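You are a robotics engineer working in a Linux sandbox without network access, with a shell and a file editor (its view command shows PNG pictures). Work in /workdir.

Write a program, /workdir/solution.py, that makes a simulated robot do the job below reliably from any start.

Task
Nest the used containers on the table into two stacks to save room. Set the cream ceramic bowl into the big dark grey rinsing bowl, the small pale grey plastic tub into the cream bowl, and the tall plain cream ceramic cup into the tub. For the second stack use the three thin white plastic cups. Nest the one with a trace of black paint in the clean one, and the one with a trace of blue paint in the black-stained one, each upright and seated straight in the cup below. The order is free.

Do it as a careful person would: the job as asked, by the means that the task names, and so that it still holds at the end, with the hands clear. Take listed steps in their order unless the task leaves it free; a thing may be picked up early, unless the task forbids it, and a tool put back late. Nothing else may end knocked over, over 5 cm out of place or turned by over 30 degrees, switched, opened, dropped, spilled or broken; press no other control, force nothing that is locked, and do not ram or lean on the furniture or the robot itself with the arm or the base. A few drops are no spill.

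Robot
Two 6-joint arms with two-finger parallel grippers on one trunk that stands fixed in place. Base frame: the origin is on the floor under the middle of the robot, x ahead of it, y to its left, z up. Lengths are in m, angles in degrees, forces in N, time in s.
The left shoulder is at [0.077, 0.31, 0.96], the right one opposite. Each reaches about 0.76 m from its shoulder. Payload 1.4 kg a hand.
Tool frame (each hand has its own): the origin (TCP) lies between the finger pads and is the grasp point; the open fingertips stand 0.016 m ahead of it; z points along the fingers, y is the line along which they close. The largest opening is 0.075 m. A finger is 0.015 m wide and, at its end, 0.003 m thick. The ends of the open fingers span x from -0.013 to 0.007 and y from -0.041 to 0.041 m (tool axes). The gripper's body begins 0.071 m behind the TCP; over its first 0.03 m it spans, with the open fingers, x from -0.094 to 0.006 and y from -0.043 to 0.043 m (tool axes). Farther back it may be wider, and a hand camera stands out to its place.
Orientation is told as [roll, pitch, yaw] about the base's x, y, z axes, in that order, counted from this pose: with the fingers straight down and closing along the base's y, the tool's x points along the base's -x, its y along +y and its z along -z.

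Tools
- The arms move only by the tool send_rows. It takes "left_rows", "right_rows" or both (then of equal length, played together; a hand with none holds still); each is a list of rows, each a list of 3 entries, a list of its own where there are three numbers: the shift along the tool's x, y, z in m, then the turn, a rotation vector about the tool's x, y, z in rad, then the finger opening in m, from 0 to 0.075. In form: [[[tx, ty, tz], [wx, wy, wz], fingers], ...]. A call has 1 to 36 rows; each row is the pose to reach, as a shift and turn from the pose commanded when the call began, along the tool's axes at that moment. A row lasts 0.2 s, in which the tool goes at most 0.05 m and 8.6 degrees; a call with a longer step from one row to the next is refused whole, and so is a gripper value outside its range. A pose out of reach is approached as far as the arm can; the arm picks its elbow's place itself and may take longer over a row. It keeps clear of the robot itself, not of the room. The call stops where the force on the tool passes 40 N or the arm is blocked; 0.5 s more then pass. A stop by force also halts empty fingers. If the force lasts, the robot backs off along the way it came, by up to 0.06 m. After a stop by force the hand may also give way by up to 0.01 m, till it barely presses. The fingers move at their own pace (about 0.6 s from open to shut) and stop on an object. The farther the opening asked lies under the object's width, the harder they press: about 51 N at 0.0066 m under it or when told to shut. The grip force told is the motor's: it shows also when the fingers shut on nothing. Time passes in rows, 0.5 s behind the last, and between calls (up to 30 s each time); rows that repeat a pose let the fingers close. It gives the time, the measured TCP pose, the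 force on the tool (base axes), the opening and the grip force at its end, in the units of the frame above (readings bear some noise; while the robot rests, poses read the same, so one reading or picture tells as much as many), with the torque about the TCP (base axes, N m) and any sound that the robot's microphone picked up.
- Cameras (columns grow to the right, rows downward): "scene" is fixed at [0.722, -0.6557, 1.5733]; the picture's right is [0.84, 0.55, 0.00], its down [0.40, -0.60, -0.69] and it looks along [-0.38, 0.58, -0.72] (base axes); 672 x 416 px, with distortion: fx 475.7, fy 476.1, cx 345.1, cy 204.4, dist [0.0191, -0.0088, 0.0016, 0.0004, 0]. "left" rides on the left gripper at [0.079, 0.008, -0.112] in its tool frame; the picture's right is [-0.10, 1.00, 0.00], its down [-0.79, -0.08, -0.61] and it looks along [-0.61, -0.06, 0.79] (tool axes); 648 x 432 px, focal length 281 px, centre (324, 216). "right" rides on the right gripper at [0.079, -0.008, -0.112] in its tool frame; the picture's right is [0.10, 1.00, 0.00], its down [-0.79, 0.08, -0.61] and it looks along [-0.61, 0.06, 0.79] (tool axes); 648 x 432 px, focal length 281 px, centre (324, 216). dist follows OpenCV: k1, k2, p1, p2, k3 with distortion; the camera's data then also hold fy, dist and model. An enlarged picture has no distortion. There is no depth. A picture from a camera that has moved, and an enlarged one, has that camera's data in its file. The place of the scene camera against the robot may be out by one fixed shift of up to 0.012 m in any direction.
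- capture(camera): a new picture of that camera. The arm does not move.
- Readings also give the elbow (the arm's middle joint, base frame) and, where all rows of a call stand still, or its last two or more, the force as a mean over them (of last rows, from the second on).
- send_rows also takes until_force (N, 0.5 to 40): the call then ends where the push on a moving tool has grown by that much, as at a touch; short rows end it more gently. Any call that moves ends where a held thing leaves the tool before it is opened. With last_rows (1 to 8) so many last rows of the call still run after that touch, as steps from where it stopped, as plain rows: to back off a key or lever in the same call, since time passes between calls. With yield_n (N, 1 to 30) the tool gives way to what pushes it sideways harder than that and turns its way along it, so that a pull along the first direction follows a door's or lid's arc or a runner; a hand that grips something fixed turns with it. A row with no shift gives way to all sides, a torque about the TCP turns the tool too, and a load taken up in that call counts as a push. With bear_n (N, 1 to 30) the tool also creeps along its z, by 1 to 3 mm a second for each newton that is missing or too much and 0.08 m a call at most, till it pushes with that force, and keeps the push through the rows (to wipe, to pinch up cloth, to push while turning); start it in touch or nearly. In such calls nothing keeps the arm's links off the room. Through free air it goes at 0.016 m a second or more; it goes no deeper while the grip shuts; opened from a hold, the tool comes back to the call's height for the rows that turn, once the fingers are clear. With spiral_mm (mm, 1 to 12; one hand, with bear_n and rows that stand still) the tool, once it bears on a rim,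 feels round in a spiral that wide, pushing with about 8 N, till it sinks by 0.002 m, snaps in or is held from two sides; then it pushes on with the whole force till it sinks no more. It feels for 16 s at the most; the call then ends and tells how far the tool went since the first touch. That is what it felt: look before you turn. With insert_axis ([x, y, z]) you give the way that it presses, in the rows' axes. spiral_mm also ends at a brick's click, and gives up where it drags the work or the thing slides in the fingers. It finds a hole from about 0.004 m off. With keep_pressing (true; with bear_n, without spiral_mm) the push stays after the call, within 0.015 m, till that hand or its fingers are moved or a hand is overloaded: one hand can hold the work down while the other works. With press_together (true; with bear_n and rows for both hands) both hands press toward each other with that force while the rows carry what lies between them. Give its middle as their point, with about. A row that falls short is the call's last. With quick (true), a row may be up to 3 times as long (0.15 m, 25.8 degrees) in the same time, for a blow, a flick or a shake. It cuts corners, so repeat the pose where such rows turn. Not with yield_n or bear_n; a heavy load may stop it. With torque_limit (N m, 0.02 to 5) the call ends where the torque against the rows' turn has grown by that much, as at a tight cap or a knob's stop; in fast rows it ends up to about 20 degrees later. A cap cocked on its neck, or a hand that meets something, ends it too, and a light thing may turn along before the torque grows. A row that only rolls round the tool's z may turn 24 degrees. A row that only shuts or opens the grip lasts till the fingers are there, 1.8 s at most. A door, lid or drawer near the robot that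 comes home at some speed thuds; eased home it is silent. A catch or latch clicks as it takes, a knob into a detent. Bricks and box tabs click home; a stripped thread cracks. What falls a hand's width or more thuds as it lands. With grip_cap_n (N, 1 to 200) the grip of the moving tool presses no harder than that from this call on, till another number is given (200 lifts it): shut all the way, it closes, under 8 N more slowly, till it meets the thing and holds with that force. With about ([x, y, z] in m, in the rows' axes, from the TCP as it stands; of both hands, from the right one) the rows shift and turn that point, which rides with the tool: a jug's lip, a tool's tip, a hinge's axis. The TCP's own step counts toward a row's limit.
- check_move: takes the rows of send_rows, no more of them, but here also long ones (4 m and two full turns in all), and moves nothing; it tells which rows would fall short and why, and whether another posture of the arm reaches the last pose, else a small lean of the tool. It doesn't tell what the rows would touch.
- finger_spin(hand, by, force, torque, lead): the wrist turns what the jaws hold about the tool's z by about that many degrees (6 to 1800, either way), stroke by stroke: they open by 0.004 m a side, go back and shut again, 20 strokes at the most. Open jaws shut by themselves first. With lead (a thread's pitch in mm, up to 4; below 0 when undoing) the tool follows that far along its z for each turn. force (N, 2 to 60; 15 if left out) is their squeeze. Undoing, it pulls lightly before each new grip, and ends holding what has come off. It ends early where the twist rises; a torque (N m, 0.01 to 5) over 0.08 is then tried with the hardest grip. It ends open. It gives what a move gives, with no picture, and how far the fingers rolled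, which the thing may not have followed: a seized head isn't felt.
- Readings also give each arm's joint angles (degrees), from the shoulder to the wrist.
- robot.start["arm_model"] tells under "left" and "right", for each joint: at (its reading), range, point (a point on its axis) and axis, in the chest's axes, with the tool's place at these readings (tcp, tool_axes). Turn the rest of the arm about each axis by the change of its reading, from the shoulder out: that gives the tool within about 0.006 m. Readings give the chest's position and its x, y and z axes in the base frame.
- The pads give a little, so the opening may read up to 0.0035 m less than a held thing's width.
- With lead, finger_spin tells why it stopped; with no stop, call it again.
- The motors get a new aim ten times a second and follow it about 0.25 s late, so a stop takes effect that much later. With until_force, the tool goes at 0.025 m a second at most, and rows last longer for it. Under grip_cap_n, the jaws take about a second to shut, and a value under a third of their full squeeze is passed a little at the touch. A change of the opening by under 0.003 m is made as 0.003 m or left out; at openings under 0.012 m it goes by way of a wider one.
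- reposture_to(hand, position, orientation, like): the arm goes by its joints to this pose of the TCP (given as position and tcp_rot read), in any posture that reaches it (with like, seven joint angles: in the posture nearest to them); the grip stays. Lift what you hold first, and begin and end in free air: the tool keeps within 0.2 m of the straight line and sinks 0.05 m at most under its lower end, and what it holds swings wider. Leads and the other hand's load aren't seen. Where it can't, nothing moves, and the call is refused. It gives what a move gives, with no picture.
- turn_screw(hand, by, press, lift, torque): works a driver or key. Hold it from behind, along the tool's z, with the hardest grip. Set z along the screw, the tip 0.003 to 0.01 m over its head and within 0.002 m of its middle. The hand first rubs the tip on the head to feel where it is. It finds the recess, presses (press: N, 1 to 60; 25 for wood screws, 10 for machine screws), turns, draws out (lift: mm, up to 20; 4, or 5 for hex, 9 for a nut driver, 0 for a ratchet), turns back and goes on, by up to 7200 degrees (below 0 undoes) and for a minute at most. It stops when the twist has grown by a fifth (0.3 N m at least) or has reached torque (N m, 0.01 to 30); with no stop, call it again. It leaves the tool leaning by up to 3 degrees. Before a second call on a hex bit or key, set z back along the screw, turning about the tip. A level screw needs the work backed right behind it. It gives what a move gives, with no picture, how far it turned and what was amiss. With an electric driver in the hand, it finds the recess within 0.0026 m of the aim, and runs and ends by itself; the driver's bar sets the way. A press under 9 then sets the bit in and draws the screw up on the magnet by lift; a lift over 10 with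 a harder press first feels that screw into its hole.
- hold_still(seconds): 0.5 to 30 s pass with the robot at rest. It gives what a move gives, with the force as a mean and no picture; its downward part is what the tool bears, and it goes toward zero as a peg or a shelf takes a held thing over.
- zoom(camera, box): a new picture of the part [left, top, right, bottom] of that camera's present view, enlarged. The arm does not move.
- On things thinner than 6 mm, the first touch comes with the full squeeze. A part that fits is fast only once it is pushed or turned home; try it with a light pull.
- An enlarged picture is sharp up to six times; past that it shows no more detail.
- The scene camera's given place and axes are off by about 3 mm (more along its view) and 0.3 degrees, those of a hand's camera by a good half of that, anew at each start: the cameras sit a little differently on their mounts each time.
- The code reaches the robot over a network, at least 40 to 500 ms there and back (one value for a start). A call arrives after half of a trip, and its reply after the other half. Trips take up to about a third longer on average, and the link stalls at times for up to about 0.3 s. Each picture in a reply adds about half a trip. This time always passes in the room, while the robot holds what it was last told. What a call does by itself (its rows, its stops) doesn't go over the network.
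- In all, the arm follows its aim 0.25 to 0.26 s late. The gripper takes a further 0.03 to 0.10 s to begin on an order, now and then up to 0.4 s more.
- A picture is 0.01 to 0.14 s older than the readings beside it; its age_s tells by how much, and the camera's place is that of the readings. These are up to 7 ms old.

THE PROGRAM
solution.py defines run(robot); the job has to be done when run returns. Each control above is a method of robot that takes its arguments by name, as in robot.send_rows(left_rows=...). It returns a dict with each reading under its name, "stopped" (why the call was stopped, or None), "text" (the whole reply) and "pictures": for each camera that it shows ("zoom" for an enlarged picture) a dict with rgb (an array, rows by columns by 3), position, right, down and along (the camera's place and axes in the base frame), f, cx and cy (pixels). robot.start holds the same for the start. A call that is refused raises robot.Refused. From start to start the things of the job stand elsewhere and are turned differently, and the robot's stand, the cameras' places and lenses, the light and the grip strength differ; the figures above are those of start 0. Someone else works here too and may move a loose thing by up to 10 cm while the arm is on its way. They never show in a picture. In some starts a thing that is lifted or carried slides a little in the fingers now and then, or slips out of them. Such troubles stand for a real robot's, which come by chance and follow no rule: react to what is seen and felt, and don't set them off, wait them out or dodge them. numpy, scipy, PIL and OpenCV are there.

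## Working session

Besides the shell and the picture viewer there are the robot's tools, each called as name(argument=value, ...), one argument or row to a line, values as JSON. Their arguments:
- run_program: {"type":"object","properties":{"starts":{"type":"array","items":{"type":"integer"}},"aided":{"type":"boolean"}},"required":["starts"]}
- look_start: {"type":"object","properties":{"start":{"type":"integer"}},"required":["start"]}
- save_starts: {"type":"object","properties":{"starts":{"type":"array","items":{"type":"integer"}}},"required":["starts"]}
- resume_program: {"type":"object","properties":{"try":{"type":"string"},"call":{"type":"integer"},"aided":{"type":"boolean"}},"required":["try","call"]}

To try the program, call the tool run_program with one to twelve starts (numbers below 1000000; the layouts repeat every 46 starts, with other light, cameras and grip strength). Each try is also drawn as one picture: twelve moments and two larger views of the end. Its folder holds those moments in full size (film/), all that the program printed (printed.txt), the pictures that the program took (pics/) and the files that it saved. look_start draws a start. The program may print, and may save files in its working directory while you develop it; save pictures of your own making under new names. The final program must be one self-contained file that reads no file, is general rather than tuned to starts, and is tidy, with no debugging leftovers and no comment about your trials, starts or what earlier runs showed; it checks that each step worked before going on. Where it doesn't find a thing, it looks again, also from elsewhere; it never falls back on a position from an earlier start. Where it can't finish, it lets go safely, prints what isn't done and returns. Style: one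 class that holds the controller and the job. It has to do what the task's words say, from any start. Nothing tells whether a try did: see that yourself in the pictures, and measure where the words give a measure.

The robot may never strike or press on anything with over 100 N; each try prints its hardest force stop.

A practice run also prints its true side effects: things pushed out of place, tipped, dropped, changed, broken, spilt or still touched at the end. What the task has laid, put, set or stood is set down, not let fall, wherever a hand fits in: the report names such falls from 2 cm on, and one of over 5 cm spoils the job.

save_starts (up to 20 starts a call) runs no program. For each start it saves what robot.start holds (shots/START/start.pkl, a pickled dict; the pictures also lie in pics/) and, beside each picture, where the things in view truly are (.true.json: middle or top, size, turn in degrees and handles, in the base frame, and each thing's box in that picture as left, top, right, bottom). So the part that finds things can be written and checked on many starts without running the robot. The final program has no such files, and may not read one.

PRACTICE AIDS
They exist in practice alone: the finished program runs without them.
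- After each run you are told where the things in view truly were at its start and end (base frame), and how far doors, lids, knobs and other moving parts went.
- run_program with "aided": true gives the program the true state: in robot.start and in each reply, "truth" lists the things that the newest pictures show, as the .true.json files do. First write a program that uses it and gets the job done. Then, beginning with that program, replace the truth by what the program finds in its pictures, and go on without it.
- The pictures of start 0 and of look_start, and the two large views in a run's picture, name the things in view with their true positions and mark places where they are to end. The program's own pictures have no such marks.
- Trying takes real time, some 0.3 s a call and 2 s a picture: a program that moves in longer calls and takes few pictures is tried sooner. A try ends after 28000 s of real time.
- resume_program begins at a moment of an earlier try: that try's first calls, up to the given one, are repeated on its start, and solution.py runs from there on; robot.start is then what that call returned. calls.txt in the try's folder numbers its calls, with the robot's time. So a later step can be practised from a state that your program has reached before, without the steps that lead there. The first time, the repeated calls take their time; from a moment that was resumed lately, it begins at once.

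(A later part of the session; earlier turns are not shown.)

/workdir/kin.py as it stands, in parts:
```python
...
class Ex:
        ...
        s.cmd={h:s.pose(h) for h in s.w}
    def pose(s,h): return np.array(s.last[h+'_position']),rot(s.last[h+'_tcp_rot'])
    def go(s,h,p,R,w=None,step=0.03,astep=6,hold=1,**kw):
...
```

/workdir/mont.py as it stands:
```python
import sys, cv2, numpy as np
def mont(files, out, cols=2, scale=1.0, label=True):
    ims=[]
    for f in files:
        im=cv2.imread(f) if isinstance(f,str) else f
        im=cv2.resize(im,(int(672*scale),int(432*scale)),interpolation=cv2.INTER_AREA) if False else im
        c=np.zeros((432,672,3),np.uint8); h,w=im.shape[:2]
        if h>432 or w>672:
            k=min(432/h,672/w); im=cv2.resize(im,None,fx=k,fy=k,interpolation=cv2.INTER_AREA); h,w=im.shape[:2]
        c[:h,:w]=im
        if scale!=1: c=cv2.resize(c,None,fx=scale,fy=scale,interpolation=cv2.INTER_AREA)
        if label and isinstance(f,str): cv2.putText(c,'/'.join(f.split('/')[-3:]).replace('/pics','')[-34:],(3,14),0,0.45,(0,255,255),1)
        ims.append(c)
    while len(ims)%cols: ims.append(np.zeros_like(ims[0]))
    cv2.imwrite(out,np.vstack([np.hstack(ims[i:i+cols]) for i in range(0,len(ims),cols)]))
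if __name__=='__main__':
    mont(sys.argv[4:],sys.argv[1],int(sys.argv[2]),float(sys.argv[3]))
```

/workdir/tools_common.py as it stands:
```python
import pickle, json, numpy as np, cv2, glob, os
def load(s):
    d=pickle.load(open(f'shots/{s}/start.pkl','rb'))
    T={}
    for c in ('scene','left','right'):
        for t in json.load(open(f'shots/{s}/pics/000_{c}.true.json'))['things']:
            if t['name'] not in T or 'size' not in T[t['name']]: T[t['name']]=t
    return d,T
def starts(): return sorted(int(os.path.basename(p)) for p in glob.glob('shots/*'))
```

View /tmp/a.png

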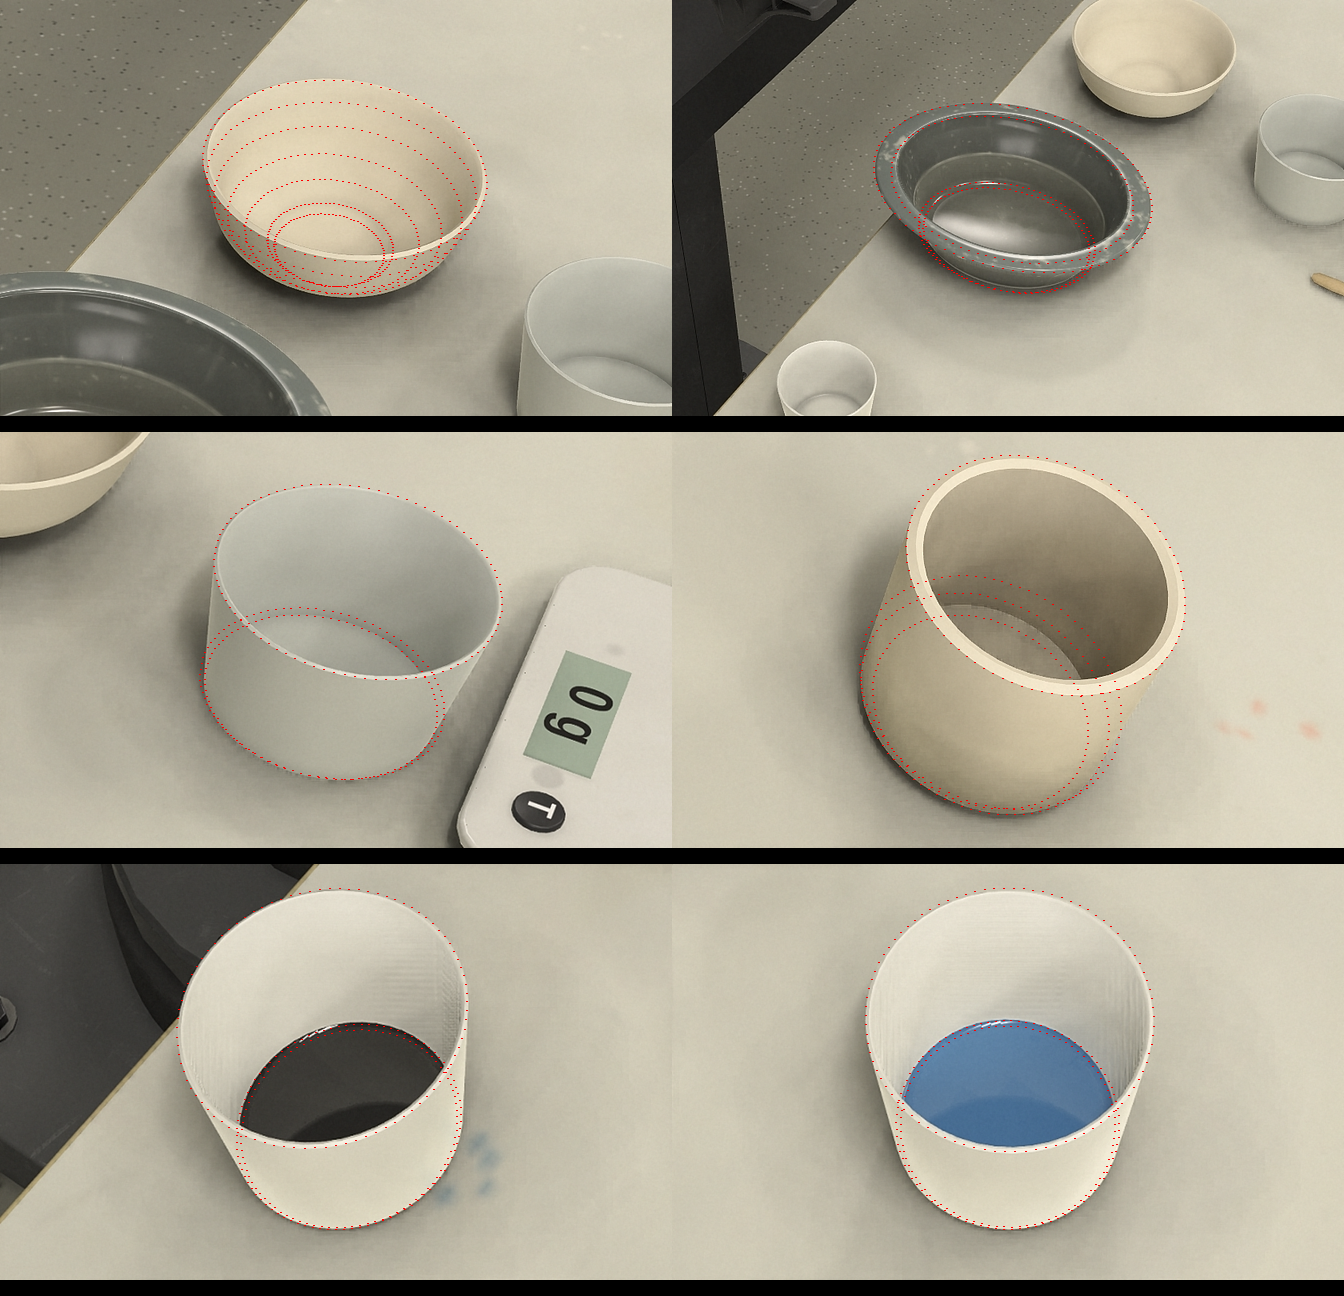

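```bash
mkdir -p /workdir/src; cd /workdir; cat > src/a_base.py <<'E'
"""Nest the containers on the table into two stacks.

Every container is a known shape of revolution.  Its outline is fitted to the edges in the pictures: the
scene camera gives a map of the table, the hand cameras tie each arm to that map and show how a thing
sits in the fingers.  A container is carried by a pinch on its wall, just under the rim.
"""
from types import SimpleNamespace as Record

import cv2
import numpy as np
from scipy.ndimage import maximum_filter
from scipy.spatial.transform import Rotation

TABLE = 0.75
UP = np.array([0.0, 0.0, 1.0])
TOOL_DOWN = np.diag([-1.0, 1.0, -1.0])
HANDS = ("left", "right")


def shape(profile, inner, oval=1.0):
    """A container's shape from its outer profile: (radius, height) in mm, from the rim to the foot."""
    wall = np.array(profile) / 1000.0
    height = wall[0, 1]
    wall[:, 1] -= height
    return Record(wall=wall, radius=wall[0, 0], height=height, inner=inner / 1000.0, oval=oval,
                  flare=np.arctan2(*(wall[0] - wall[1])))


SHAPES = {
    "basin": shape([(109, 63), (94, 60), (70, 0)], 93, oval=0.78),
    "bowl": shape([(69.8, 55), (67.6, 44), (62.8, 31), (55, 19), (45, 10), (33, 4), (28, 0)], 66.8),
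    "tub": shape([(49.8, 59.5), (43.8, 2), (42, 0)], 48.2),
    "mug": shape([(42, 88.5), (42, 14), (40, 6), (35, 0)], 36.5),
    "cup": shape([(33.7, 54.5), (27.5, 1), (26.5, 0)], 32.7),
}


# ---------------------------------------------------------------------------------------------- geometry

def unit(v):
    return v / np.maximum(np.linalg.norm(v, axis=-1, keepdims=True), 1e-12)


def turn(vector):
    return Rotation.from_rotvec(vector).as_matrix()


def turn_of(matrix):
    return Rotation.from_matrix(matrix).as_rotvec()


def frame(position, axes=None):
    out = np.eye(4)
    out[:3, 3] = position
    if axes is not None:
        out[:3, :3] = axes
    return out


def inverse(pose):
    return np.linalg.inv(pose)


def apply(pose, points):
    return points @ pose[:3, :3].T + pose[:3, 3]


def motion(twist, pivot):
    """The rigid motion that turns by twist[3:] about the pivot and then shifts by twist[:3]."""
    axes = turn(twist[3:])
    return frame(pivot + twist[:3] - axes @ pivot, axes)


def lean_of(pose):
    """Degrees by which a container's axis is off the vertical."""
    return np.degrees(np.arccos(np.clip(pose[2, 2], -1, 1)))


def body(kind, pose):
    """A container; the pose has its origin in the middle of the rim and its z along the axis."""
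    return Record(kind=kind, shape=SHAPES[kind], pose=pose)


def ring(form, radius, z, count=72):
    angle = np.linspace(0, 2 * np.pi, count, endpoint=False)
    return np.stack([radius * np.cos(angle), radius * form.oval * np.sin(angle), np.full(count, z)], -1)


def radial(thing, points):
    """Distance from the axis (an oval is made round) and height over the rim of points."""
    local = apply(inverse(thing.pose), points)
    return np.hypot(local[..., 0], local[..., 1] / thing.shape.oval), local[..., 2]


def wall_radius(form, z):
    return np.interp(z, form.wall[::-1, 1], form.wall[::-1, 0])
E
cat > src/b_vision.py <<'E'


# ------------------------------------------------------------------------------------------------ vision

BINS = 12


def make_view(picture):
    """A picture with its camera, made ready for looking for edges."""
    rgb = picture["rgb"].astype(np.float32)
    axes, _, back = np.linalg.svd(np.column_stack([picture[k] for k in ("right", "down", "along")]))
    smooth = cv2.GaussianBlur(rgb, (0, 0), 0.9)
    gx = cv2.Sobel(smooth, cv2.CV_32F, 1, 0, scale=1 / 8)
    gy = cv2.Sobel(smooth, cv2.CV_32F, 0, 1, scale=1 / 8)
    grain = float(np.percentile(np.sqrt((gx ** 2 + gy ** 2).mean(2)), 35))
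    return Record(rgb=rgb, smooth=smooth, gx=gx, gy=gy, faint=max(0.6, 2.0 * grain),
                  pose=frame(picture["position"], axes @ back), dist=picture.get("dist"),
                  focal=np.array([picture["f"], picture.get("fy", picture["f"])]),
                  centre=np.array([picture["cx"], picture["cy"]]) - 0.5,
                  size=np.array(rgb.shape[1::-1]), clear=np.ones(rgb.shape[:2], np.uint8), fields={})


def project(view, points):
    local = (points - view.pose[:3, 3]) @ view.pose[:3, :3]
    xy = local[..., :2] / np.maximum(local[..., 2:], 1e-3)
    if view.dist is not None:
        k1, k2, p1, p2, k3 = view.dist
        x, y = xy[..., 0], xy[..., 1]
        r2 = np.minimum(x * x + y * y, 1.5)
        gain = 1 + r2 * (k1 + r2 * (k2 + r2 * k3))
        xy = np.stack([x * gain + 2 * p1 * x * y + p2 * (r2 + 2 * x * x),
                       y * gain + p1 * (r2 + 2 * y * y) + 2 * p2 * x * y], -1)
    return xy * view.focal + view.centre


def in_sight(view, pixels):
    """Which pixels lie in the picture and aren't covered by the robot."""
    at = np.rint(np.clip(pixels, -1, view.size)).astype(int)
    inside = np.all((at >= 2) & (at < view.size - 2), -1)
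    at = np.clip(at, 0, view.size - 1)
    return inside & (view.clear[at[..., 1], at[..., 0]] > 0)


def sample(image, pixels):
    flat = pixels.reshape(len(pixels), -1, 2).astype(np.float32)
    values = cv2.remap(image, flat, None, cv2.INTER_LINEAR, borderMode=cv2.BORDER_REPLICATE)
    return values.reshape(pixels.shape[:-1] + image.shape[2:])


def hidden_by(thing, eye, points):
    """Which points lie behind the wall or the floor of a container."""
    form = thing.shape
    to_local = inverse(thing.pose)
    start, ends = apply(to_local, eye), apply(to_local, points)
    rays = ends - start
    rise = np.where(np.abs(rays[:, 2]) < 1e-6, 1e-6, rays[:, 2])
    share = np.sort(np.clip((np.array([0.0, -form.height])[:, None] - start[2]) / rise, 0, 1), 0)
    steps = share[0] + np.linspace(0, 1, 14)[:, None] * (share[1] - share[0])
    way = start + steps[..., None] * rays
    off = np.hypot(way[..., 0], way[..., 1] / form.oval) - wall_radius(form, way[..., 2])
    through_wall = (off.min(0) < 0.001) & (off.max(0) > form.inner - form.radius - 0.001)
    through_floor = (off.min(0) < 0) & (np.minimum(start[2], ends[:, 2]) < -form.height)
    return (share[1] > share[0]) & (through_wall | through_floor)


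def outline(thing, eye, others=(), count=64):
    """Points and tangents of the edges that a container shows to an eye, and which of them are rim."""
    form = thing.shape
    local_eye = apply(inverse(thing.pose), eye)
    rim = ring(form, form.radius, 0.0, count)
    points, tangents, on_rim = [], [], []

    def add_ring(circle, keep):
        points.append(circle[keep])
        tangents.append((np.roll(circle, -1, 0) - np.roll(circle, 1, 0))[keep])
        on_rim.append(np.ones(len(points[-1]), bool))

    from_above = local_eye[2] > 0.08 * np.linalg.norm(local_eye)
    everywhere = np.ones(count, bool)
    if from_above:
        add_ring(ring(form, form.inner, 0.0, count), everywhere)
    if form.oval < 1:
        add_ring(rim, everywhere)
    else:
        mesh = np.concatenate([ring(form, r, z, count) for r, z in form.wall])
        ahead = unit(mesh.mean(0) - local_eye)
        across = np.linalg.svd(ahead[None])[2][1:]
        rays = mesh - local_eye
        flat = (rays @ across.T) / np.maximum(rays @ ahead, 1e-3)[:, None]
        hull = cv2.convexHull(flat.astype(np.float32) * 1000, returnPoints=False).ravel()
        add_ring(rim, everywhere if from_above else np.isin(np.arange(count), hull))
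        after = np.roll(hull, -1)
        length = np.linalg.norm(flat[after] - flat[hull], axis=1)
        spacing = length.sum() / (1.3 * count)
        length[(hull < count) & (after < count)] = 0
        run = np.cumsum(length)
        marks = np.arange(spacing / 2, run[-1], spacing)
        edge = np.searchsorted(run, marks)
        chord = mesh[after[edge]] - mesh[hull[edge]]
        points.append(mesh[after[edge]] - chord * ((run[edge] - marks) / length[edge])[:, None])
        tangents.append(chord)
        on_rim.append(np.zeros(len(marks), bool))
    points = apply(thing.pose, np.concatenate(points))
    tangents = unit(np.concatenate(tangents)) @ thing.pose[:3, :3].T
    keep = np.ones(len(points), bool)
    for other in others:
        if other is not thing:
            keep &= ~hidden_by(other, eye, points)
    return points[keep], tangents[keep], np.concatenate(on_rim)[keep]


def edge_field(view, spread):
    """For each direction, how clear an edge that runs that way lies within some pixels of each pixel."""
    if spread not in view.fields:
        xx, xy, yy = ((a * b).mean(2) for a, b in ((view.gx, view.gx), (view.gx, view.gy), (view.gy, view.gy)))
        energy = xx + yy + 1e-9
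        strength = energy / (energy + view.faint ** 2) * view.clear
        kernel = cv2.getStructuringElement(cv2.MORPH_ELLIPSE, (2 * spread + 1, 2 * spread + 1))
        layers = []
        for angle in np.arange(BINS) * np.pi / BINS:
            c, s = np.float32(np.cos(angle)), np.float32(np.sin(angle))
            share = (xx * s * s - 2 * xy * s * c + yy * c * c) / energy
            layers.append(cv2.dilate(strength * share ** 6, kernel))
        layers = np.array(layers)
        view.fields[spread] = layers - 0.6 * np.roll(layers, BINS // 2, 0)
    return view.fields[spread]


def sweep(view, points, tangents, shifts, spread):
    """How well the picture shows these edges after each of the shifts."""
    field = edge_field(view, spread)
    scores = []
    for part in np.array_split(shifts, 1 + len(shifts) // 2000):
        moved = points + part[:, None]
        pixels = project(view, moved)
        heading = project(view, moved + 0.001 * tangents) - pixels
        way = np.rint(np.arctan2(heading[..., 1], heading[..., 0]) * BINS / np.pi).astype(int) % BINS
        seen = in_sight(view, pixels)
        at = np.rint(np.clip(pixels, 0, view.size - 1)).astype(int)
        total = (field[way, at[..., 1], at[..., 0]] * seen).sum(1)
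        scores.append(total / np.maximum(seen.sum(1), 0.6 * len(points)))
    return np.concatenate(scores)


def edge_marks(view, things, others, reach):
    """For each outline point in sight: its pixel normal and the edge strength along that normal."""
    parts = [outline(thing, view.pose[:3, 3], list(others) + list(things)) for thing in things]
    points, tangents, on_rim = (np.concatenate(column) for column in zip(*parts))
    pixels = project(view, points)
    seen = in_sight(view, pixels)
    points, pixels, on_rim = points[seen], pixels[seen], on_rim[seen]
    if len(points) < 12:
        return None
    along = unit(project(view, points + 0.0005 * tangents[seen]) - pixels)
    normal = along[:, ::-1] * [1, -1]
    offsets = np.arange(-reach, reach + 0.01, 0.5)
    line = pixels[:, None] + offsets[:, None] * normal[:, None]
    patch = line[:, :, None] + np.array([-2.0, 0.0, 2.0])[:, None] * along[:, None, None]
    gx, gy = sample(view.gx, patch).mean(2), sample(view.gy, patch).mean(2)
    across = ((gx * normal[:, :1, None] + gy * normal[:, 1:, None]) ** 2).mean(2)
    askew = ((gx * along[:, :1, None] + gy * along[:, 1:, None]) ** 2).mean(2)
    peak = np.ones_like(across, bool)
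    peak[:, 1:-1] = (across[:, 1:-1] >= across[:, :-2]) & (across[:, 1:-1] > across[:, 2:])
    peak[:, [0, -1]] = False
    strength = across / (across + 6 * askew + view.faint ** 2) * peak * in_sight(view, line)
    return Record(points=points, pixels=pixels, normal=normal, offsets=offsets, strength=strength, on_rim=on_rim)


def fit(view, things, doubt, others=(), widths=(5, 4, 3, 2, 1.5, 1, 1), twist=None, pivot=None):
    """Move containers as one rigid group till their outlines lie on the picture's edges.

    doubt holds the spread of the expected shift (m) and turn (degrees), along and about the base's axes.
    Gives the motion and its support: the share of the outline in sight that lies on an edge.
    """
    pivot = np.mean([t.pose[:3, 3] for t in things], 0) if pivot is None else pivot
    prior = np.diag(1 / np.concatenate([doubt[:3], np.radians(doubt[3:])]) ** 2)
    twist = np.zeros(6) if twist is None else twist.copy()
    result = Record(move=np.eye(4), support=0.0, rim=0.0, count=0)
    for width in widths:
        move = motion(twist, pivot)
        marks = edge_marks(view, [body(t.kind, move @ t.pose) for t in things], others, np.ceil(2.5 * width))
        if marks is None:
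            return result
        lever = marks.points - pivot - twist[:3]
        nudges = [np.broadcast_to(e, lever.shape) for e in np.eye(3)] + [np.cross(e, lever) for e in np.eye(3)]
        slope = np.stack([((project(view, marks.points + 1e-4 * n) - marks.pixels) * marks.normal).sum(1) / 1e-4
                          for n in nudges], 1)
        step = np.zeros(6)
        for _ in range(6):
            near = marks.strength * np.exp(-0.5 * ((marks.offsets - (slope @ step)[:, None]) / width) ** 2)
            total = near.sum(1)
            aim = (near * marks.offsets).sum(1) / (total + 1e-9)
            weight = total / (total + 0.3) / (3 * width ** 2)
            normal = (slope.T * weight) @ slope + prior
            step = np.linalg.solve(normal, slope.T @ (weight * aim) - prior @ twist)
        twist += step
    hit = near.max(1)
    return Record(move=motion(twist, pivot), support=hit.mean(), count=len(hit), twist=twist,
                  rim=hit[marks.on_rim].mean() if marks.on_rim.any() else 0.0,
                  spread=np.sqrt(np.diag(np.linalg.inv(normal))))
E
cat > dev.py <<'E'
import sys,glob,json,os,pickle,time
sys.path.insert(0,'/workdir')
exec(''.join(open(f).read() for f in sorted(glob.glob('/workdir/src/[a-y]_*.py'))),globals())
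from tools_common import load, starts
from mont import mont
np.set_printoptions(suppress=True,linewidth=200,precision=4)
KIND={'blank bowl':'bowl','grey rinsing bowl':'basin','shard tub':'tub','blank cup':'mug','black paint cup':'cup','mixing cup':'cup','blue paint cup':'cup'}
def true_bodies(T):
    out={}
    for n,k in KIND.items():
        if n in T:
            t=T[n]; out[n]=body(k,frame([*t['centre'][:2],t['foot_top_z'][0]+SHAPES[k].height],turn(UP*np.radians(t['yaw']))))
    return out
def pic(f):
    f=f[:-4] if f.endswith('.png') else f
    c=json.load(open(f+'.json')); c={k:(np.array(v) if isinstance(v,list) else v) for k,v in c.items()}
    c['rgb']=cv2.imread(f+'.png')[:,:,::-1].copy(); return c
def draw(view,things,col=(0,0,255),im=None,others=()):
    im=np.ascontiguousarray(view.rgb[:,:,::-1].astype(np.uint8)) if im is None else im
    for t in things:
        p,_,_=outline(t,view.pose[:3,3],list(things)+list(others)); px=project(view,p); px=px[in_sight(view,px)]
        for x,y in px: cv2.circle(im,(int(round(x)),int(round(y))),1 if view.focal[0]>700 else 0,col,-1)
    return im
E
cat > /tmp/t1.py <<'E'
exec(open('/workdir/dev.py').read())
d,T=load(0); B=true_bodies(T)
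names=['blank bowl','grey rinsing bowl','shard tub','blank cup','black paint cup','mixing cup','blue paint cup']
for i,n in enumerate(names):
    v=make_view(pic(f'runs/003_start0/pics/00{i+1}_zoom')); b=B[n]
    t=time.time()
    g=np.arange(-.012,.0121,.001); sh=np.array([[x,y,0] for x in g for y in g])
    p,tg,_=outline(b,v.pose[:3,3]); sc=sweep(v,p,tg,sh,2); s=sh[sc.argmax()]
    r=fit(v,[b],np.array([.02,.02,.02,5,5,5]),twist=np.r_[s,0,0,0],others=[o for o in B.values() if o is not b])
    print(n,round(v.faint,2),s,sc.max().round(2),(r.twist[:3]*1000).round(1),np.degrees(r.twist[3:]).round(1),r.support.round(2),r.rim.round(2),r.count,(r.spread[:3]*1000).round(1),round(time.time()-t,2))
E
python3 /tmp/t1.py
```

```text
blank bowl 0.96 [-0.001  0.     0.   ] 0.89 [-0.9 -0.3  1.1] [0.1 0.1 0.4] 0.63 0.74 168 [0.7 1.9 1.7] 0.12
grey rinsing bowl 1.07 [-0.001 -0.001  0.   ] 0.89 [-4.1  3.9 -5.8] [ 1.6 -1.3 -1.7] 0.71 0.71 128 [2.8 6.5 7.4] 0.07
shard tub 0.93 [-0.002  0.001  0.   ] 0.92 [-1.3  0.1  0.7] [ 0.1 -0.2  0.5] 0.67 0.72 176 [0.2 1.2 1.1] 0.08
blank cup 0.88 [-0.001  0.001  0.   ] 0.86 [-1.7  1.2  0.2] [0.4 0.2 0.5] 0.66 0.71 178 [0.1 0.6 0.9] 0.08
black paint cup 0.88 [-0.002  0.002  0.   ] 0.94 [0.3 0.2 3.8] [-0.4 -0.1  1.2] 0.74 0.71 170 [0.4 0.3 0.9] 0.07
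mixing cup 0.85 [-0.002  0.002  0.   ] 0.92 [ 0.4 -1.   4.1] [-0.4  0.   0.6] 0.78 0.78 174 [0.4 0.5 0.9] 0.07
blue paint cup 0.85 [-0.002  0.001  0.   ] 0.92 [-0.7  0.1  2.7] [-0.5 -0.2 -1.2] 0.72 0.72 169 [0.2 0.4 0.9] 0.07
```

```bash
cd /workdir; sed -i 's/"cup": shape(\[(33.7, 54.5)/"cup": shape([(33.9, 54.7)/; s/(26.5, 0)\], 32.7)/(26.5, 0)], 32.8)/' src/a_base.py; cat > src/c_arm.py <<'E'


# --------------------------------------------------------------------------------------------------- arm

# A finger in slices along the tool's z: z, least x, greatest x, thickness.
FINGER = np.array([[0.016, -0.005, 0.007, 0.003], [0.006, -0.012, 0.008, 0.0045], [-0.005, -0.020, 0.009, 0.007],
                   [-0.020, -0.030, 0.011, 0.011], [-0.034, -0.041, 0.012, 0.016], [-0.047, -0.060, 0.013, 0.020],
                   [-0.060, -0.087, 0.015, 0.023], [-0.074, -0.087, 0.015, 0.023]])


def finger_points(side, width, slices=FINGER, count=2):
    z, back, front, thick = (column[:, None, None] for column in slices.T)
    x = back + (front - back) * np.linspace(0, 1, count)[:, None]
    y = side * (width / 2 + thick * np.array([0.0, 1.0]))
    return np.stack(np.broadcast_arrays(x, y, z), -1).reshape(-1, 3)


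def box_points(x, y, z):
    return np.stack(np.meshgrid(x, y, z), -1).reshape(-1, 3)


def cover(view, points, margin):
    """Mark the hull of the points as not clear in the view."""
    hull = cv2.convexHull(np.rint(np.clip(project(view, points), -5000, 5000)).astype(np.int32))
    cv2.fillPoly(view.clear, [hull], 0)
    cv2.polylines(view.clear, [hull], True, 0, int(2 * margin + 1))


def cover_gripper(view, tool, width):
    margin = 3 + 0.012 * view.focal[0]
    for side in (-1, 1):
        for k in range(len(FINGER) - 1):
            cover(view, apply(tool, finger_points(side, width, FINGER[k:k + 2])), margin)
    half = max(0.046, width / 2 + 0.023)
    cover(view, apply(tool, box_points([-0.094, 0.015], [-half, half], [-0.1, -0.068])), margin)
E
cat > /tmp/t2.py <<'E'
exec(open('/workdir/dev.py').read())
ims=[]
for s in starts():
  d,T=load(s); B=true_bodies(T)
  for h in HANDS:
    v=make_view(d['pictures'][h]); tool=frame(d[h+'_position'],Rotation.from_euler('xyz',d[h+'_tcp_rot'],degrees=True).as_matrix()@TOOL_DOWN)
    cover_gripper(v,tool,0.075)
    bs=[b for b in B.values() if in_sight(v,project(v,outline(b,v.pose[:3,3])[0])).mean()>0.4]
    if len(bs)<2: continue
    t=time.time()
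    best=None
    for yaw in (-4,-2,0,2,4):
        m=motion(np.r_[0,0,0,0,0,np.radians(yaw)],tool[:3,3])
        parts=[outline(body(b.kind,m@b.pose),v.pose[:3,3],count=32) for b in bs]; p=np.concatenate([x[0] for x in parts]); tg=np.concatenate([x[1] for x in parts])
        ok=in_sight(v,project(v,p)); p,tg=p[ok],tg[ok]
        for a in np.arange(-6,6.1,1.5):
          for b in np.arange(-6,6.1,1.5):
            m2=motion(np.r_[0,0,0,np.radians([a,b,0])],tool[:3,3])
            sh=box_points([-.005,0,.005],[-.005,0,.005],[-.008,0,.008])
            sc=sweep(v,apply(m2,p),tg,sh,3)
            if best is None or sc.max()>best[0]: best=(sc.max(),np.r_[sh[sc.argmax()],np.radians([a,b,yaw])])
    r=fit(v,bs,np.array([.01,.01,.01,4,4,4]),twist=best[1],pivot=tool[:3,3])
    E=inverse(r.move)@tool
    print(s,h,len(bs),round(best[0],2),round(r.support,2),'dp',((E[:3,3]-tool[:3,3])*1000).round(1),'rot',np.degrees(turn_of(E[:3,:3]@tool[:3,:3].T)).round(1),'sd',(r.spread[:3]*1000).round(1),np.degrees(r.spread[3:]).round(1),d[h+'_joint angles'][0],round(time.time()-t,1))
    im=draw(v,[body(b.kind,r.move@b.pose) for b in bs]); im[v.clear==0]+=40; ims.append(im)
mont(ims[:6],'/tmp/a.png',2,1)
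E
python3 /tmp/t2.py
```

```text
0 left 3 0.84 0.65 dp [ 4.5 -6.5 -4.9] rot [-1.9  2.3  0.4] sd [1.8 1.5 4.4] [0.4 0.2 0.1] -31.6 0.4
0 right 4 0.77 0.61 dp [-0.8  3.2  0.4] rot [ 0.9 -2.1 -2.1] sd [1.2 0.7 0.7] [0.1 0.3 0.1] 41.0 0.5
1 left 5 0.75 0.63 dp [1.4 0.3 1.8] rot [2.7 1.  0.5] sd [0.6 0.5 0.7] [0.1 0.2 0.1] 12.8 0.7
1 right 5 0.73 0.63 dp [-5.1 -0.9  0.3] rot [0.1 0.6 0.8] sd [0.8 0.7 0.6] [0.1 0.2 0.1] 44.5 0.7
2 left 6 0.65 0.63 dp [ 2.1 -1.1  0. ] rot [-0.1 -1.2 -1.8] sd [0.6 0.6 0.7] [0.1 0.2 0. ] 41.6 0.8
2 right 5 0.73 0.64 dp [-2.3  1.4 -0.6] rot [-0.5 -1.3 -4.6] sd [0.8 0.6 0.5] [0.1 0.2 0.1] 13.6 0.6
3 left 3 0.77 0.66 dp [-2.4 -2.9  8.4] rot [ 0.5  2.1 -4.3] sd [1.8 1.  2.2] [0.3 0.2 0.1] -32.2 0.4
3 right 3 0.75 0.6 dp [-2.7  7.4 -1.1] rot [ 1.5 -3.5  0.3] sd [1.2 1.  1.5] [0.2 0.3 0.1] 30.7 0.4
4 left 6 0.72 0.57 dp [-1.4 -9.1  3.7] rot [-1.9 -2.4  2. ] sd [0.5 0.4 0.4] [0.1 0.1 0. ] 28.6 0.9
4 right 6 0.78 0.67 dp [ 2.3  0.5 -0.9] rot [-0.9 -0.3 -3.2] sd [0.5 0.4 0.5] [0.1 0.1 0.1] 28.9 0.8
5 left 6 0.71 0.59 dp [ 5.   8.5 -2.6] rot [2.6 1.5 0.2] sd [0.6 0.6 0.7] [0.1 0.2 0.1] 30.5 0.8
5 right 3 0.78 0.64 dp [ 1.2  7.1 -4.2] rot [-1.2 -6.  -0.6] sd [2.  2.  1.6] [0.2 0.3 0.2] 41.0 0.4
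6 right 3 0.77 0.7 dp [-3.6  3.2  0.7] rot [ 3.5 -1.8 -1.6] sd [0.8 1.6 0.9] [0.4 0.2 0.1] 41.4 0.5
7 left 5 0.68 0.58 dp [-2.7 -3.1  0.5] rot [-0.6 -2.6  1.2] sd [0.6 0.6 0.5] [0.1 0.1 0.1] 44.7 0.6
7 right 6 0.73 0.64 dp [0.7 1.5 2.6] rot [-1.4 -0.1 -4.9] sd [0.6 0.6 0.5] [0.1 0.1 0.1] 12.7 0.7
8 left 3 0.72 0.57 dp [ 3.3 -6.7  3.7] rot [-4.6 -0.8  1.1] sd [1.5 2.5 3.1] [0.3 0.3 0.1] -41.8 0.4
8 right 3 0.76 0.71 dp [-0.6  6.9 -3. ] rot [ 2.  -2.8  3.5] sd [1.3 1.4 0.7] [0.3 0.4 0.1] 42.9 0.4
9 left 4 0.73 0.66 dp [-1.2  8.2  3.9] rot [ 1.2 -1.8 -2.2] sd [1.8 1.2 1.6] [0.2 0.2 0.1] -40.3 0.5
9 right 5 0.66 0.63 dp [-11.6  20.   -2.7] rot [ 4.2 -4.2  0.1] sd [1.  1.  0.9] [0.1 0.2 0.1] 44.5 0.5
10 left 2 0.84 0.69 dp [ -0.2 -17.7   4.2] rot [-3.4  4.9 -0.3] sd [2.3 1.  2.9] [0.3 0.4 0.2] -34.9 0.2
10 right 6 0.75 0.61 dp [ 0.4 -2.7 -0.4] rot [0.1 0.6 2.5] sd [0.7 0.5 0.7] [0.1 0.2 0.1] 28.0 0.7
11 left 3 0.79 0.62 dp [-2.6 -0.9  2.9] rot [-0.2  2.   1.4] sd [1.  0.9 1.4] [0.2 0.2 0.1] 0.3 0.4
11 right 5 0.78 0.6 dp [ 0.9 -3.9  0.5] rot [-0.9  0.8  2.3] sd [0.5 0.5 0.3] [0.1 0.1 0. ] 1.7 0.7
12 left 5 0.69 0.58 dp [ 0.2 -2.1  3.7] rot [ 0.1 -2.2  2.8] sd [0.6 0.6 0.4] [0.1 0.1 0.1] 28.8 0.7
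12 right 4 0.74 0.63 dp [-9.4  1.6 -1.3] rot [ 0.3 -1.   2.1] sd [1.  0.8 0.7] [0.1 0.3 0.1] 42.4 0.6
13 left 5 0.78 0.61 dp [-2.2 -2.   1. ] rot [ 0.5 -1.1  3.9] sd [0.8 0.5 0.4] [0.1 0.2 0. ] 13.5 0.7
13 right 5 0.77 0.67 dp [ 4.6 -2.7 -0.8] rot [-1.7  0.2  0.9] sd [0.6 0.6 0.7] [0.1 0.2 0.1] 44.1 0.6
14 left 2 0.65 0.69 dp [-8.5  6.9  5.5] rot [-0.5 -1.4 -0.7] sd [2.8 5.3 5.4] [0.4 0.5 0.3] -40.4 0.3
14 right 2 0.83 0.66 dp [-3.   0.5  3.3] rot [-1.9 -0.3  3.6] sd [2.5 2.5 2.6] [0.3 0.4 0.3] 45.2 0.3
15 right 3 0.7 0.64 dp [-1.7 -3.5 -6.7] rot [-4.4 -2.7  3. ] sd [1.1 0.9 0.9] [0.1 0.3 0.1] 43.1 0.5
16 left 3 0.77 0.62 dp [5.8 1.3 2.9] rot [-2.1  0.3  1.9] sd [2.2 1.1 1.7] [0.2 0.2 0.1] -35.2 0.3
16 right 4 0.75 0.63 dp [-1.4  0.9 -1.6] rot [-0.1 -1.3 -2.4] sd [1.1 0.9 1. ] [0.1 0.3 0.1] 40.9 0.5
17 left 5 0.64 0.46 dp [ 1.8  8.2 -1.1] rot [ 1.8  1.8 -2.8] sd [0.8 1.  0.9] [0.1 0.2 0.1] 30.8 0.6
17 right 4 0.7 0.61 dp [-2.8  5.2 -1.4] rot [-2.4 -2.9 -0. ] sd [0.9 1.2 0.8] [0.1 0.2 0.1] 28.3 0.5
18 left 4 0.62 0.47 dp [-2.8  4.4 -1.9] rot [-0.8 -3.1 -4.1] sd [1.1 1.3 1. ] [0.2 0.3 0.1] 41.9 0.4
18 right 4 0.68 0.61 dp [-5.8 12.2 -2.6] rot [-0.7 -1.7  0.3] sd [1.  1.4 0.8] [0.2 0.2 0.1] 40.3 0.5
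19 left 3 0.83 0.61 dp [ 0.3 -9.6  1. ] rot [-0.7  4.2 -3. ] sd [1.6 1.4 3.3] [0.4 0.3 0.1] -23.7 0.4
19 right 5 0.76 0.63 dp [2.4 1.9 0.7] rot [-0.4 -1.9 -1.5] sd [0.5 0.7 0.4] [0.1 0.1 0.1] 12.7 0.6
```

View /tmp/a.png

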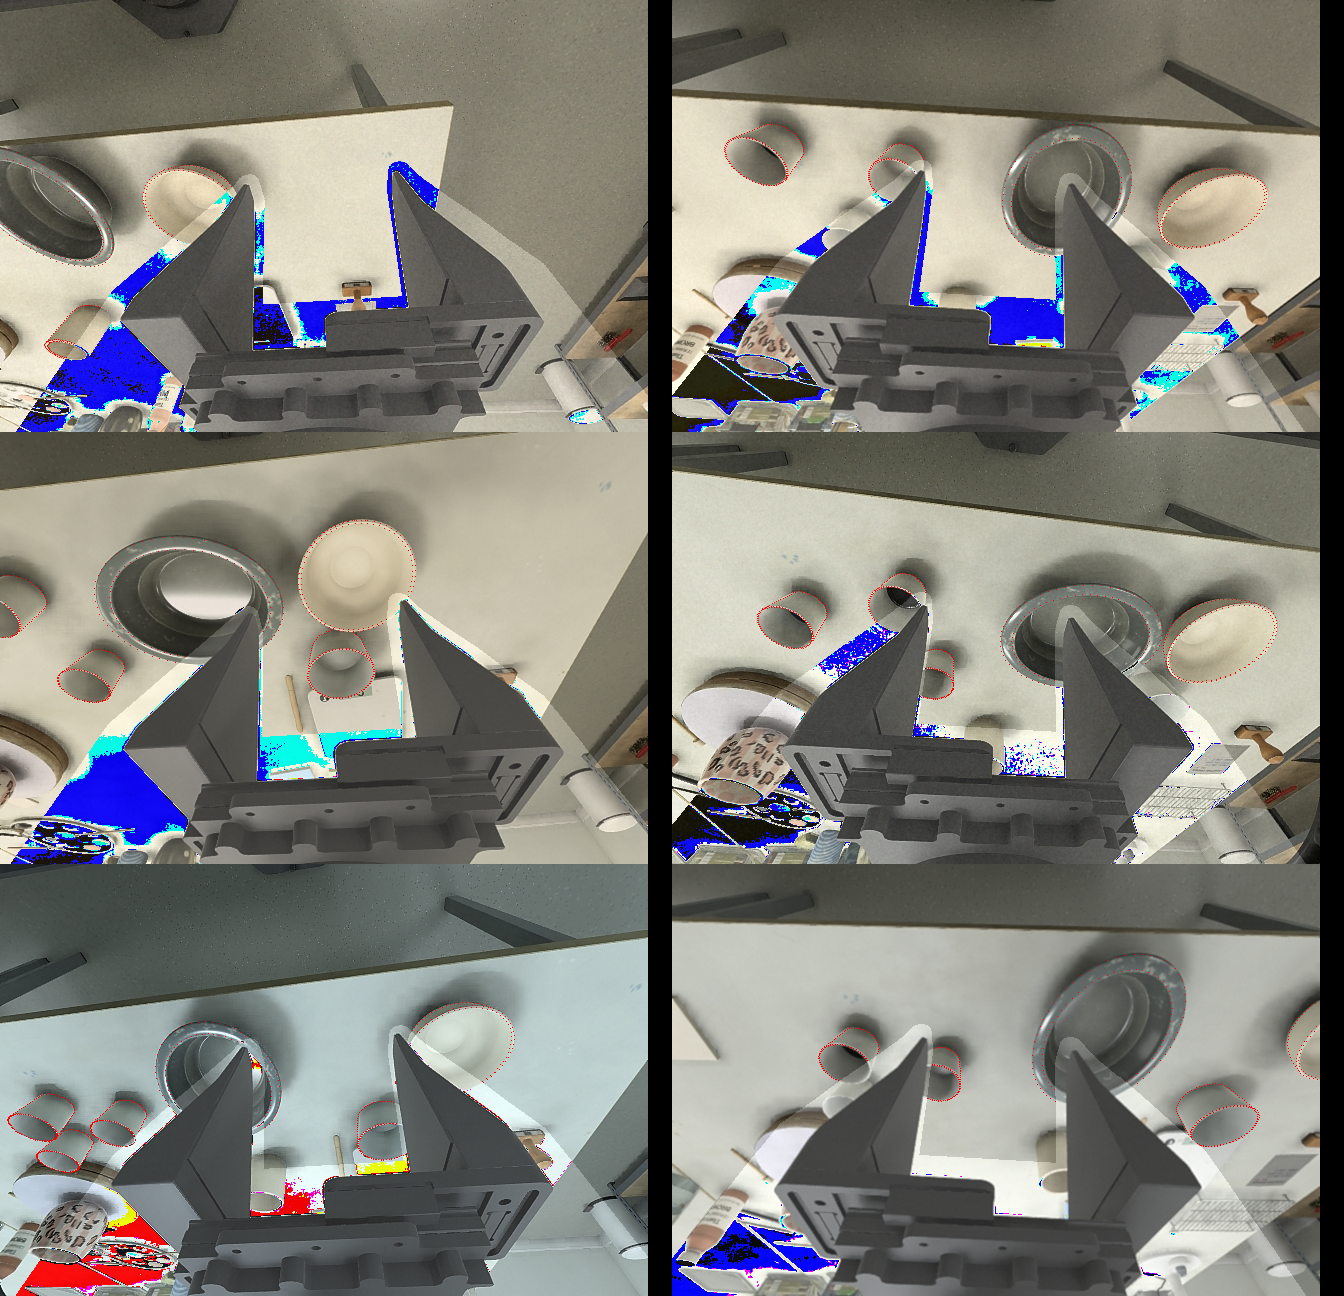

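```bash
cd /workdir; cat >> src/b_vision.py <<'E'


def standing(kind, xy, yaw=0.0, floor=TABLE):
    return body(kind, frame([xy[0], xy[1], floor + SHAPES[kind].height], turn(UP * yaw)))


def candidates(view, kind, count, area=((0.12, 0.98), (-0.8, 0.8))):
    """The likeliest places on the table of an upright container of that kind, with their scores."""
    form = SHAPES[kind]
    oval = form.oval < 1
    step = 0.007 if oval else 0.0035
    grid = box_points(np.arange(*area[0], step), np.arange(*area[1], step), [0.0])
    level = UP * (TABLE + form.height)
    seen = in_sight(Record(size=view.size, clear=np.ones_like(view.clear)), project(view, grid + level))
    if not seen.any():
        return []
    distance = np.median(np.linalg.norm(grid[seen] + level - view.pose[:3, 3], axis=1))
    spread = int(np.clip(round(0.6 * step * view.focal[0] / distance), 1, 8))
    circles = [ring(form, radius, 0.0, 24) @ turn(UP * twist).T for radius, twist in
               ((form.radius, 0.0), (form.inner, 0.0 if oval else np.pi / 24))]
    points = np.concatenate(circles)
    tangents = unit(np.concatenate([np.roll(c, -1, 0) - np.roll(c, 1, 0) for c in circles]))
    yaws = np.radians(np.arange(0, 180, 15)) if oval else [0.0]
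    scores = np.zeros((len(yaws), len(grid)))
    for row, yaw in zip(scores, yaws):
        row[seen] = sweep(view, points @ turn(UP * yaw).T + level, tangents @ turn(UP * yaw).T, grid[seen], spread)
    best = scores.max(0)
    chart = best.reshape(-1, len(np.arange(*area[0], step)))
    peaks = np.flatnonzero(((chart == maximum_filter(chart, 7)) & (chart > 0.15)).ravel())
    found = []
    for k in peaks[np.argsort(-best[peaks])][:3 * count]:
        thing = standing(kind, grid[k], yaws[scores[:, k].argmax()])
        result = fit(view, [thing], np.array([0.01, 0.01, 0.005, 0.3, 0.3, 15]), widths=(1.5 * spread, spread, 1, 1))
        thing.pose = result.move @ thing.pose
        if all(np.linalg.norm(thing.pose[:3, 3] - other.pose[:3, 3]) > 0.008 for _, other in found):
            found.append((result.support, thing))
    return sorted(found, key=lambda item: -item[0])[:count]
E
python3 - <<'E'
a=open('/workdir/src/a_base.py').read(); c=open('/workdir/src/c_arm.py').read()
bp='''def box_points(x, y, z):
    return np.stack(np.meshgrid(x, y, z), -1).reshape(-1, 3)


'''
open('/workdir/src/c_arm.py','w').write(c.replace(bp,''))
open('/workdir/src/a_base.py','w').write(a.replace('def lean_of',bp+'def lean_of'))
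E
cat > /tmp/t3.py <<'E'
exec(open('/workdir/dev.py').read())
for s in starts():
    d,T=load(s); B=true_bodies(T); v=make_view(d['pictures']['scene']); t=time.time(); line=''
    for k in SHAPES:
        cs=candidates(v,k,6 if k=='cup' else 3)
        line+=' | '+k+' '+' '.join('%.2f%s'%(sc,'*' if any(b.kind==k and np.linalg.norm((b.pose-c.pose)[:2,3])<0.025 for b in B.values()) else ' ') for sc,c in cs)
    print(s,round(v.faint,1),line,round(time.time()-t,1))
E
python3 /tmp/t3.py
```

```text
0 1.1  | basin 0.75* 0.33  0.30  | bowl 0.65* 0.47  0.33  | tub 0.60* 0.35  0.33  | mug 0.70* 0.37  0.33  | cup 0.81* 0.80* 0.78* 0.41  0.37  0.37  5.7
1 1.0  | basin 0.64* 0.40  0.40  | bowl 0.72* 0.43  0.42  | tub 0.63* 0.51  0.46  | mug 0.71* 0.41  0.40  | cup 0.79* 0.79* 0.78* 0.51  0.47  0.43  5.6
2 1.8  | basin 0.49  0.34  0.32  | bowl 0.66* 0.46  0.44  | tub 0.63* 0.51  0.46  | mug 0.65  0.55* 0.39  | cup 0.51  0.50* 0.47  0.47* 0.46  0.46  5.8
3 0.9  | basin 0.75* 0.37  0.34  | bowl 0.67* 0.42  0.36  | tub 0.67* 0.55  0.44  | mug 0.76* 0.50  0.32  | cup 0.60* 0.57* 0.52* 0.45  0.43  0.41  5.2
4 1.0  | basin 0.71* 0.39  0.34  | bowl 0.76* 0.46  0.33  | tub 0.70* 0.58  0.42  | mug 0.79* 0.42  0.38  | cup 0.69* 0.69* 0.61* 0.48  0.39  0.39  4.9
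5 1.6  | basin 0.67* 0.35  0.34  | bowl 0.65* 0.38  0.36  | tub 0.63* 0.45  0.40  | mug 0.58* 0.36  0.34  | cup 0.75* 0.75* 0.73* 0.46  0.46  0.38  5.5
6 1.1  | basin 0.67* 0.44  0.43  | bowl 0.71* 0.48  0.40  | tub 0.63  0.63* 0.54  | mug 0.59* 0.58  0.39  | cup 0.52  0.49* 0.49* 0.48  0.46* 0.43  5.6
7 0.9  | basin 0.78* 0.40  0.36  | bowl 0.64* 0.55  0.50* | tub 0.69  0.67* 0.58  | mug 0.82* 0.44  0.42  | cup 0.78* 0.74* 0.71* 0.59  0.44  0.43* 6.9
8 1.3  | basin 0.71* 0.31  0.26  | bowl 0.71* 0.48  0.34  | tub 0.63* 0.39  0.37  | mug 0.74* 0.33  0.29  | cup 0.78* 0.77* 0.74* 0.39  0.38  0.37  5.0
9 1.5  | basin 0.74* 0.36  0.33  | bowl 0.63* 0.41  0.38  | tub 0.64* 0.60  0.38  | mug 0.83* 0.34  0.33  | cup 0.70* 0.65* 0.63* 0.42  0.35  0.33  5.4
10 1.8  | basin 0.77* 0.43  0.31  | bowl 0.76* 0.40  0.40  | tub 0.73* 0.57  0.41  | mug 0.70* 0.42  0.39  | cup 0.71* 0.69* 0.59* 0.47  0.47  0.45  5.1
11 1.2  | basin 0.75* 0.41  0.31  | bowl 0.73* 0.48  0.45  | tub 0.73* 0.58  0.45  | mug 0.62* 0.56  0.35  | cup 0.70* 0.53* 0.51  0.50* 0.48  0.43  4.8
12 1.4  | basin 0.69* 0.36  0.36  | bowl 0.68* 0.48  0.38  | tub 0.62* 0.50  0.40  | mug 0.61  0.56* 0.45  | cup 0.52* 0.50* 0.48* 0.43  0.42  0.42  5.8
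13 0.9  | basin 0.78* 0.40  0.37  | bowl 0.73* 0.50  0.39  | tub 0.68* 0.55  0.41  | mug 0.76* 0.46  0.40  | cup 0.68* 0.60* 0.52* 0.44  0.44  0.42  5.5
14 0.9  | basin 0.80* 0.35  0.28  | bowl 0.71* 0.49  0.43  | tub 0.56* 0.46  0.43  | mug 0.77* 0.41  0.40  | cup 0.84* 0.81* 0.78* 0.60* 0.52  0.50  5.9
15 0.9  | basin 0.77* 0.42  0.33  | bowl 0.77* 0.47  0.39  | tub 0.67* 0.57  0.46  | mug 0.63* 0.43  0.42  | cup 0.57* 0.54* 0.51  0.50* 0.47  0.46  5.8
16 1.2  | basin 0.77* 0.30  0.29  | bowl 0.69* 0.41  0.40  | tub 0.65* 0.46  0.42  | mug 0.66* 0.39  0.37  | cup 0.80* 0.77* 0.67* 0.39  0.39* 0.38  5.5
17 1.8  | basin 0.72* 0.36  0.35  | bowl 0.68* 0.45  0.43  | tub 0.66* 0.55  0.40  | mug 0.58* 0.57  0.39  | cup 0.56* 0.52* 0.51* 0.48  0.43  0.41  6.1
18 0.8  | basin 0.72* 0.32  0.32  | bowl 0.71* 0.36  0.34  | tub 0.73* 0.58  0.42  | mug 0.83* 0.42  0.32  | cup 0.72* 0.67* 0.65* 0.35  0.34  0.33  4.8
19 1.5  | basin 0.78* 0.36  0.33  | bowl 0.69* 0.43  0.41  | tub 0.70* 0.59  0.42  | mug 0.72* 0.49  0.36  | cup 0.62* 0.53* 0.50* 0.49  0.49  0.44  5.3
```

```bash
cd /workdir; cat >> src/c_arm.py <<'E'


def arm_joints(model, hand, tools):
    """Joint angles (degrees, elbow up) for tool poses, and the spare reach in m; poses are in base axes."""
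    x, z = tools[..., :3, 0], tools[..., :3, 2]
    wrist = tools[..., :3, 3] - model.tool_length * z - model.tool_offset * x - model.foot
    swing = np.arctan2(wrist[..., 1], wrist[..., 0])
    c, s = np.cos(swing), np.sin(swing)
    pitch = np.arctan2(z[..., 0] * c + z[..., 1] * s, z[..., 2]) % (2 * np.pi)
    out = np.hypot(wrist[..., 0], wrist[..., 1]) - model.shoulder - model.wrist * np.sin(pitch)
    high = wrist[..., 2] - model.wrist * np.cos(pitch)
    span, upper, fore = np.hypot(out, high), model.upper, model.fore
    bend = np.arccos(np.clip((span ** 2 - upper ** 2 - fore ** 2) / (2 * upper * fore), -1, 1))
    lift = np.arctan2(out, high) - np.arctan2(fore * np.sin(bend), upper + fore * np.cos(bend))
    elbow = bend + model.crook
    sense = -1 if hand == "left" else 1
    sway = np.pi / 2 - sense * np.arcsin(np.clip(z[..., 1] * c - z[..., 0] * s, -1, 1))
    hinge = np.stack([np.cos(pitch) * c, np.cos(pitch) * s, -np.sin(pitch)], -1)
    roll = np.arctan2((np.cross(hinge, x) * z).sum(-1), (hinge * x).sum(-1))
    angles = np.stack([sense * swing, lift, elbow, pitch - lift - elbow, sway, sense * roll], -1)
    return np.degrees(angles), upper + fore - span


def arm_model(start, hand):
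    """Link lengths and joint ranges, from the description that the robot gives."""
    told = start["arm_model"][hand]
    used = [0, 1, 3, 4, 5, 6]
    base, shoulder, elbow, wrist, side, last = np.array(told["point"])[used]
    x, _, z = np.array(told["tool_axes"])
    crossing = last + z * np.dot(side - last, z)
    upper, fore = elbow - shoulder, wrist - elbow
    bend = np.arccos(np.dot(unit(upper), unit(fore)))
    return Record(foot=np.array([base[0], base[1], shoulder[2]]) + start["chest position"],
                  shoulder=np.linalg.norm((shoulder - base)[:2]), upper=np.linalg.norm(upper),
                  fore=np.linalg.norm(fore), wrist=np.linalg.norm(crossing - wrist),
                  crook=np.radians(told["at"][3]) - bend, tool_length=np.dot(told["tcp"] - crossing, z),
                  tool_offset=np.dot(told["tcp"] - crossing, x), range=np.array(told["range"])[used])
E
cat src/[a-c]_*.py - > solution.py <<'E'
import pickle
def run(robot):
    last=robot.start; log=[]
    rng=np.random.default_rng(1)
    def rd(h): return frame(last[h+'_position'],Rotation.from_euler('xyz',last[h+'_tcp_rot'],degrees=True).as_matrix()@TOOL_DOWN)
    for h in ('right','left'):
        m=arm_model(robot.start,h); print(m); cmd=rd(h); home=cmd.copy()
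        goals=[]
        while len(goals)<12:
            p=np.array([rng.uniform(.3,.6),rng.uniform(-.35,.0) if h=='right' else rng.uniform(.12,.35),rng.uniform(.9,.97)])
            R=Rotation.from_euler('xyz',[rng.uniform(-12,12),-rng.uniform(0,40),rng.uniform(-50,100)*(1 if h=='right' else -1)],degrees=True).as_matrix()@TOOL_DOWN
            q,sp=arm_joints(m,h,frame(p,R))
            if sp>0.02 and np.all((q>m.range[:,0]+8)&(q<m.range[:,1]-8)): goals.append(frame(p,R))
        for g in goals+[home]:
            rel=inverse(cmd)@g; d=rel[:3,3]; a=turn_of(rel[:3,:3]); n=int(max(np.linalg.norm(d)/.03,np.degrees(np.linalg.norm(a))/6))+1
            last=robot.send_rows(**{h+'_rows':[[(d*t).tolist(),(a*t).tolist(),0.03] for t in list(np.arange(1,n+1)/n)+[1]]}); cmd=g
            r=rd(h); print(h,((r-cmd)[:3,3]*1000).round(1),np.degrees(turn_of(r[:3,:3]@cmd[:3,:3].T)).round(1),last[h+'_force'],last['stopped'],[l for l in last['text'].split('\n') if 'reach' in l])
            log.append((h,last,robot.capture(camera=h)['pictures'][h]))
    pickle.dump(log,open('log.pkl','wb'))
E
```

```text
(no output)
```

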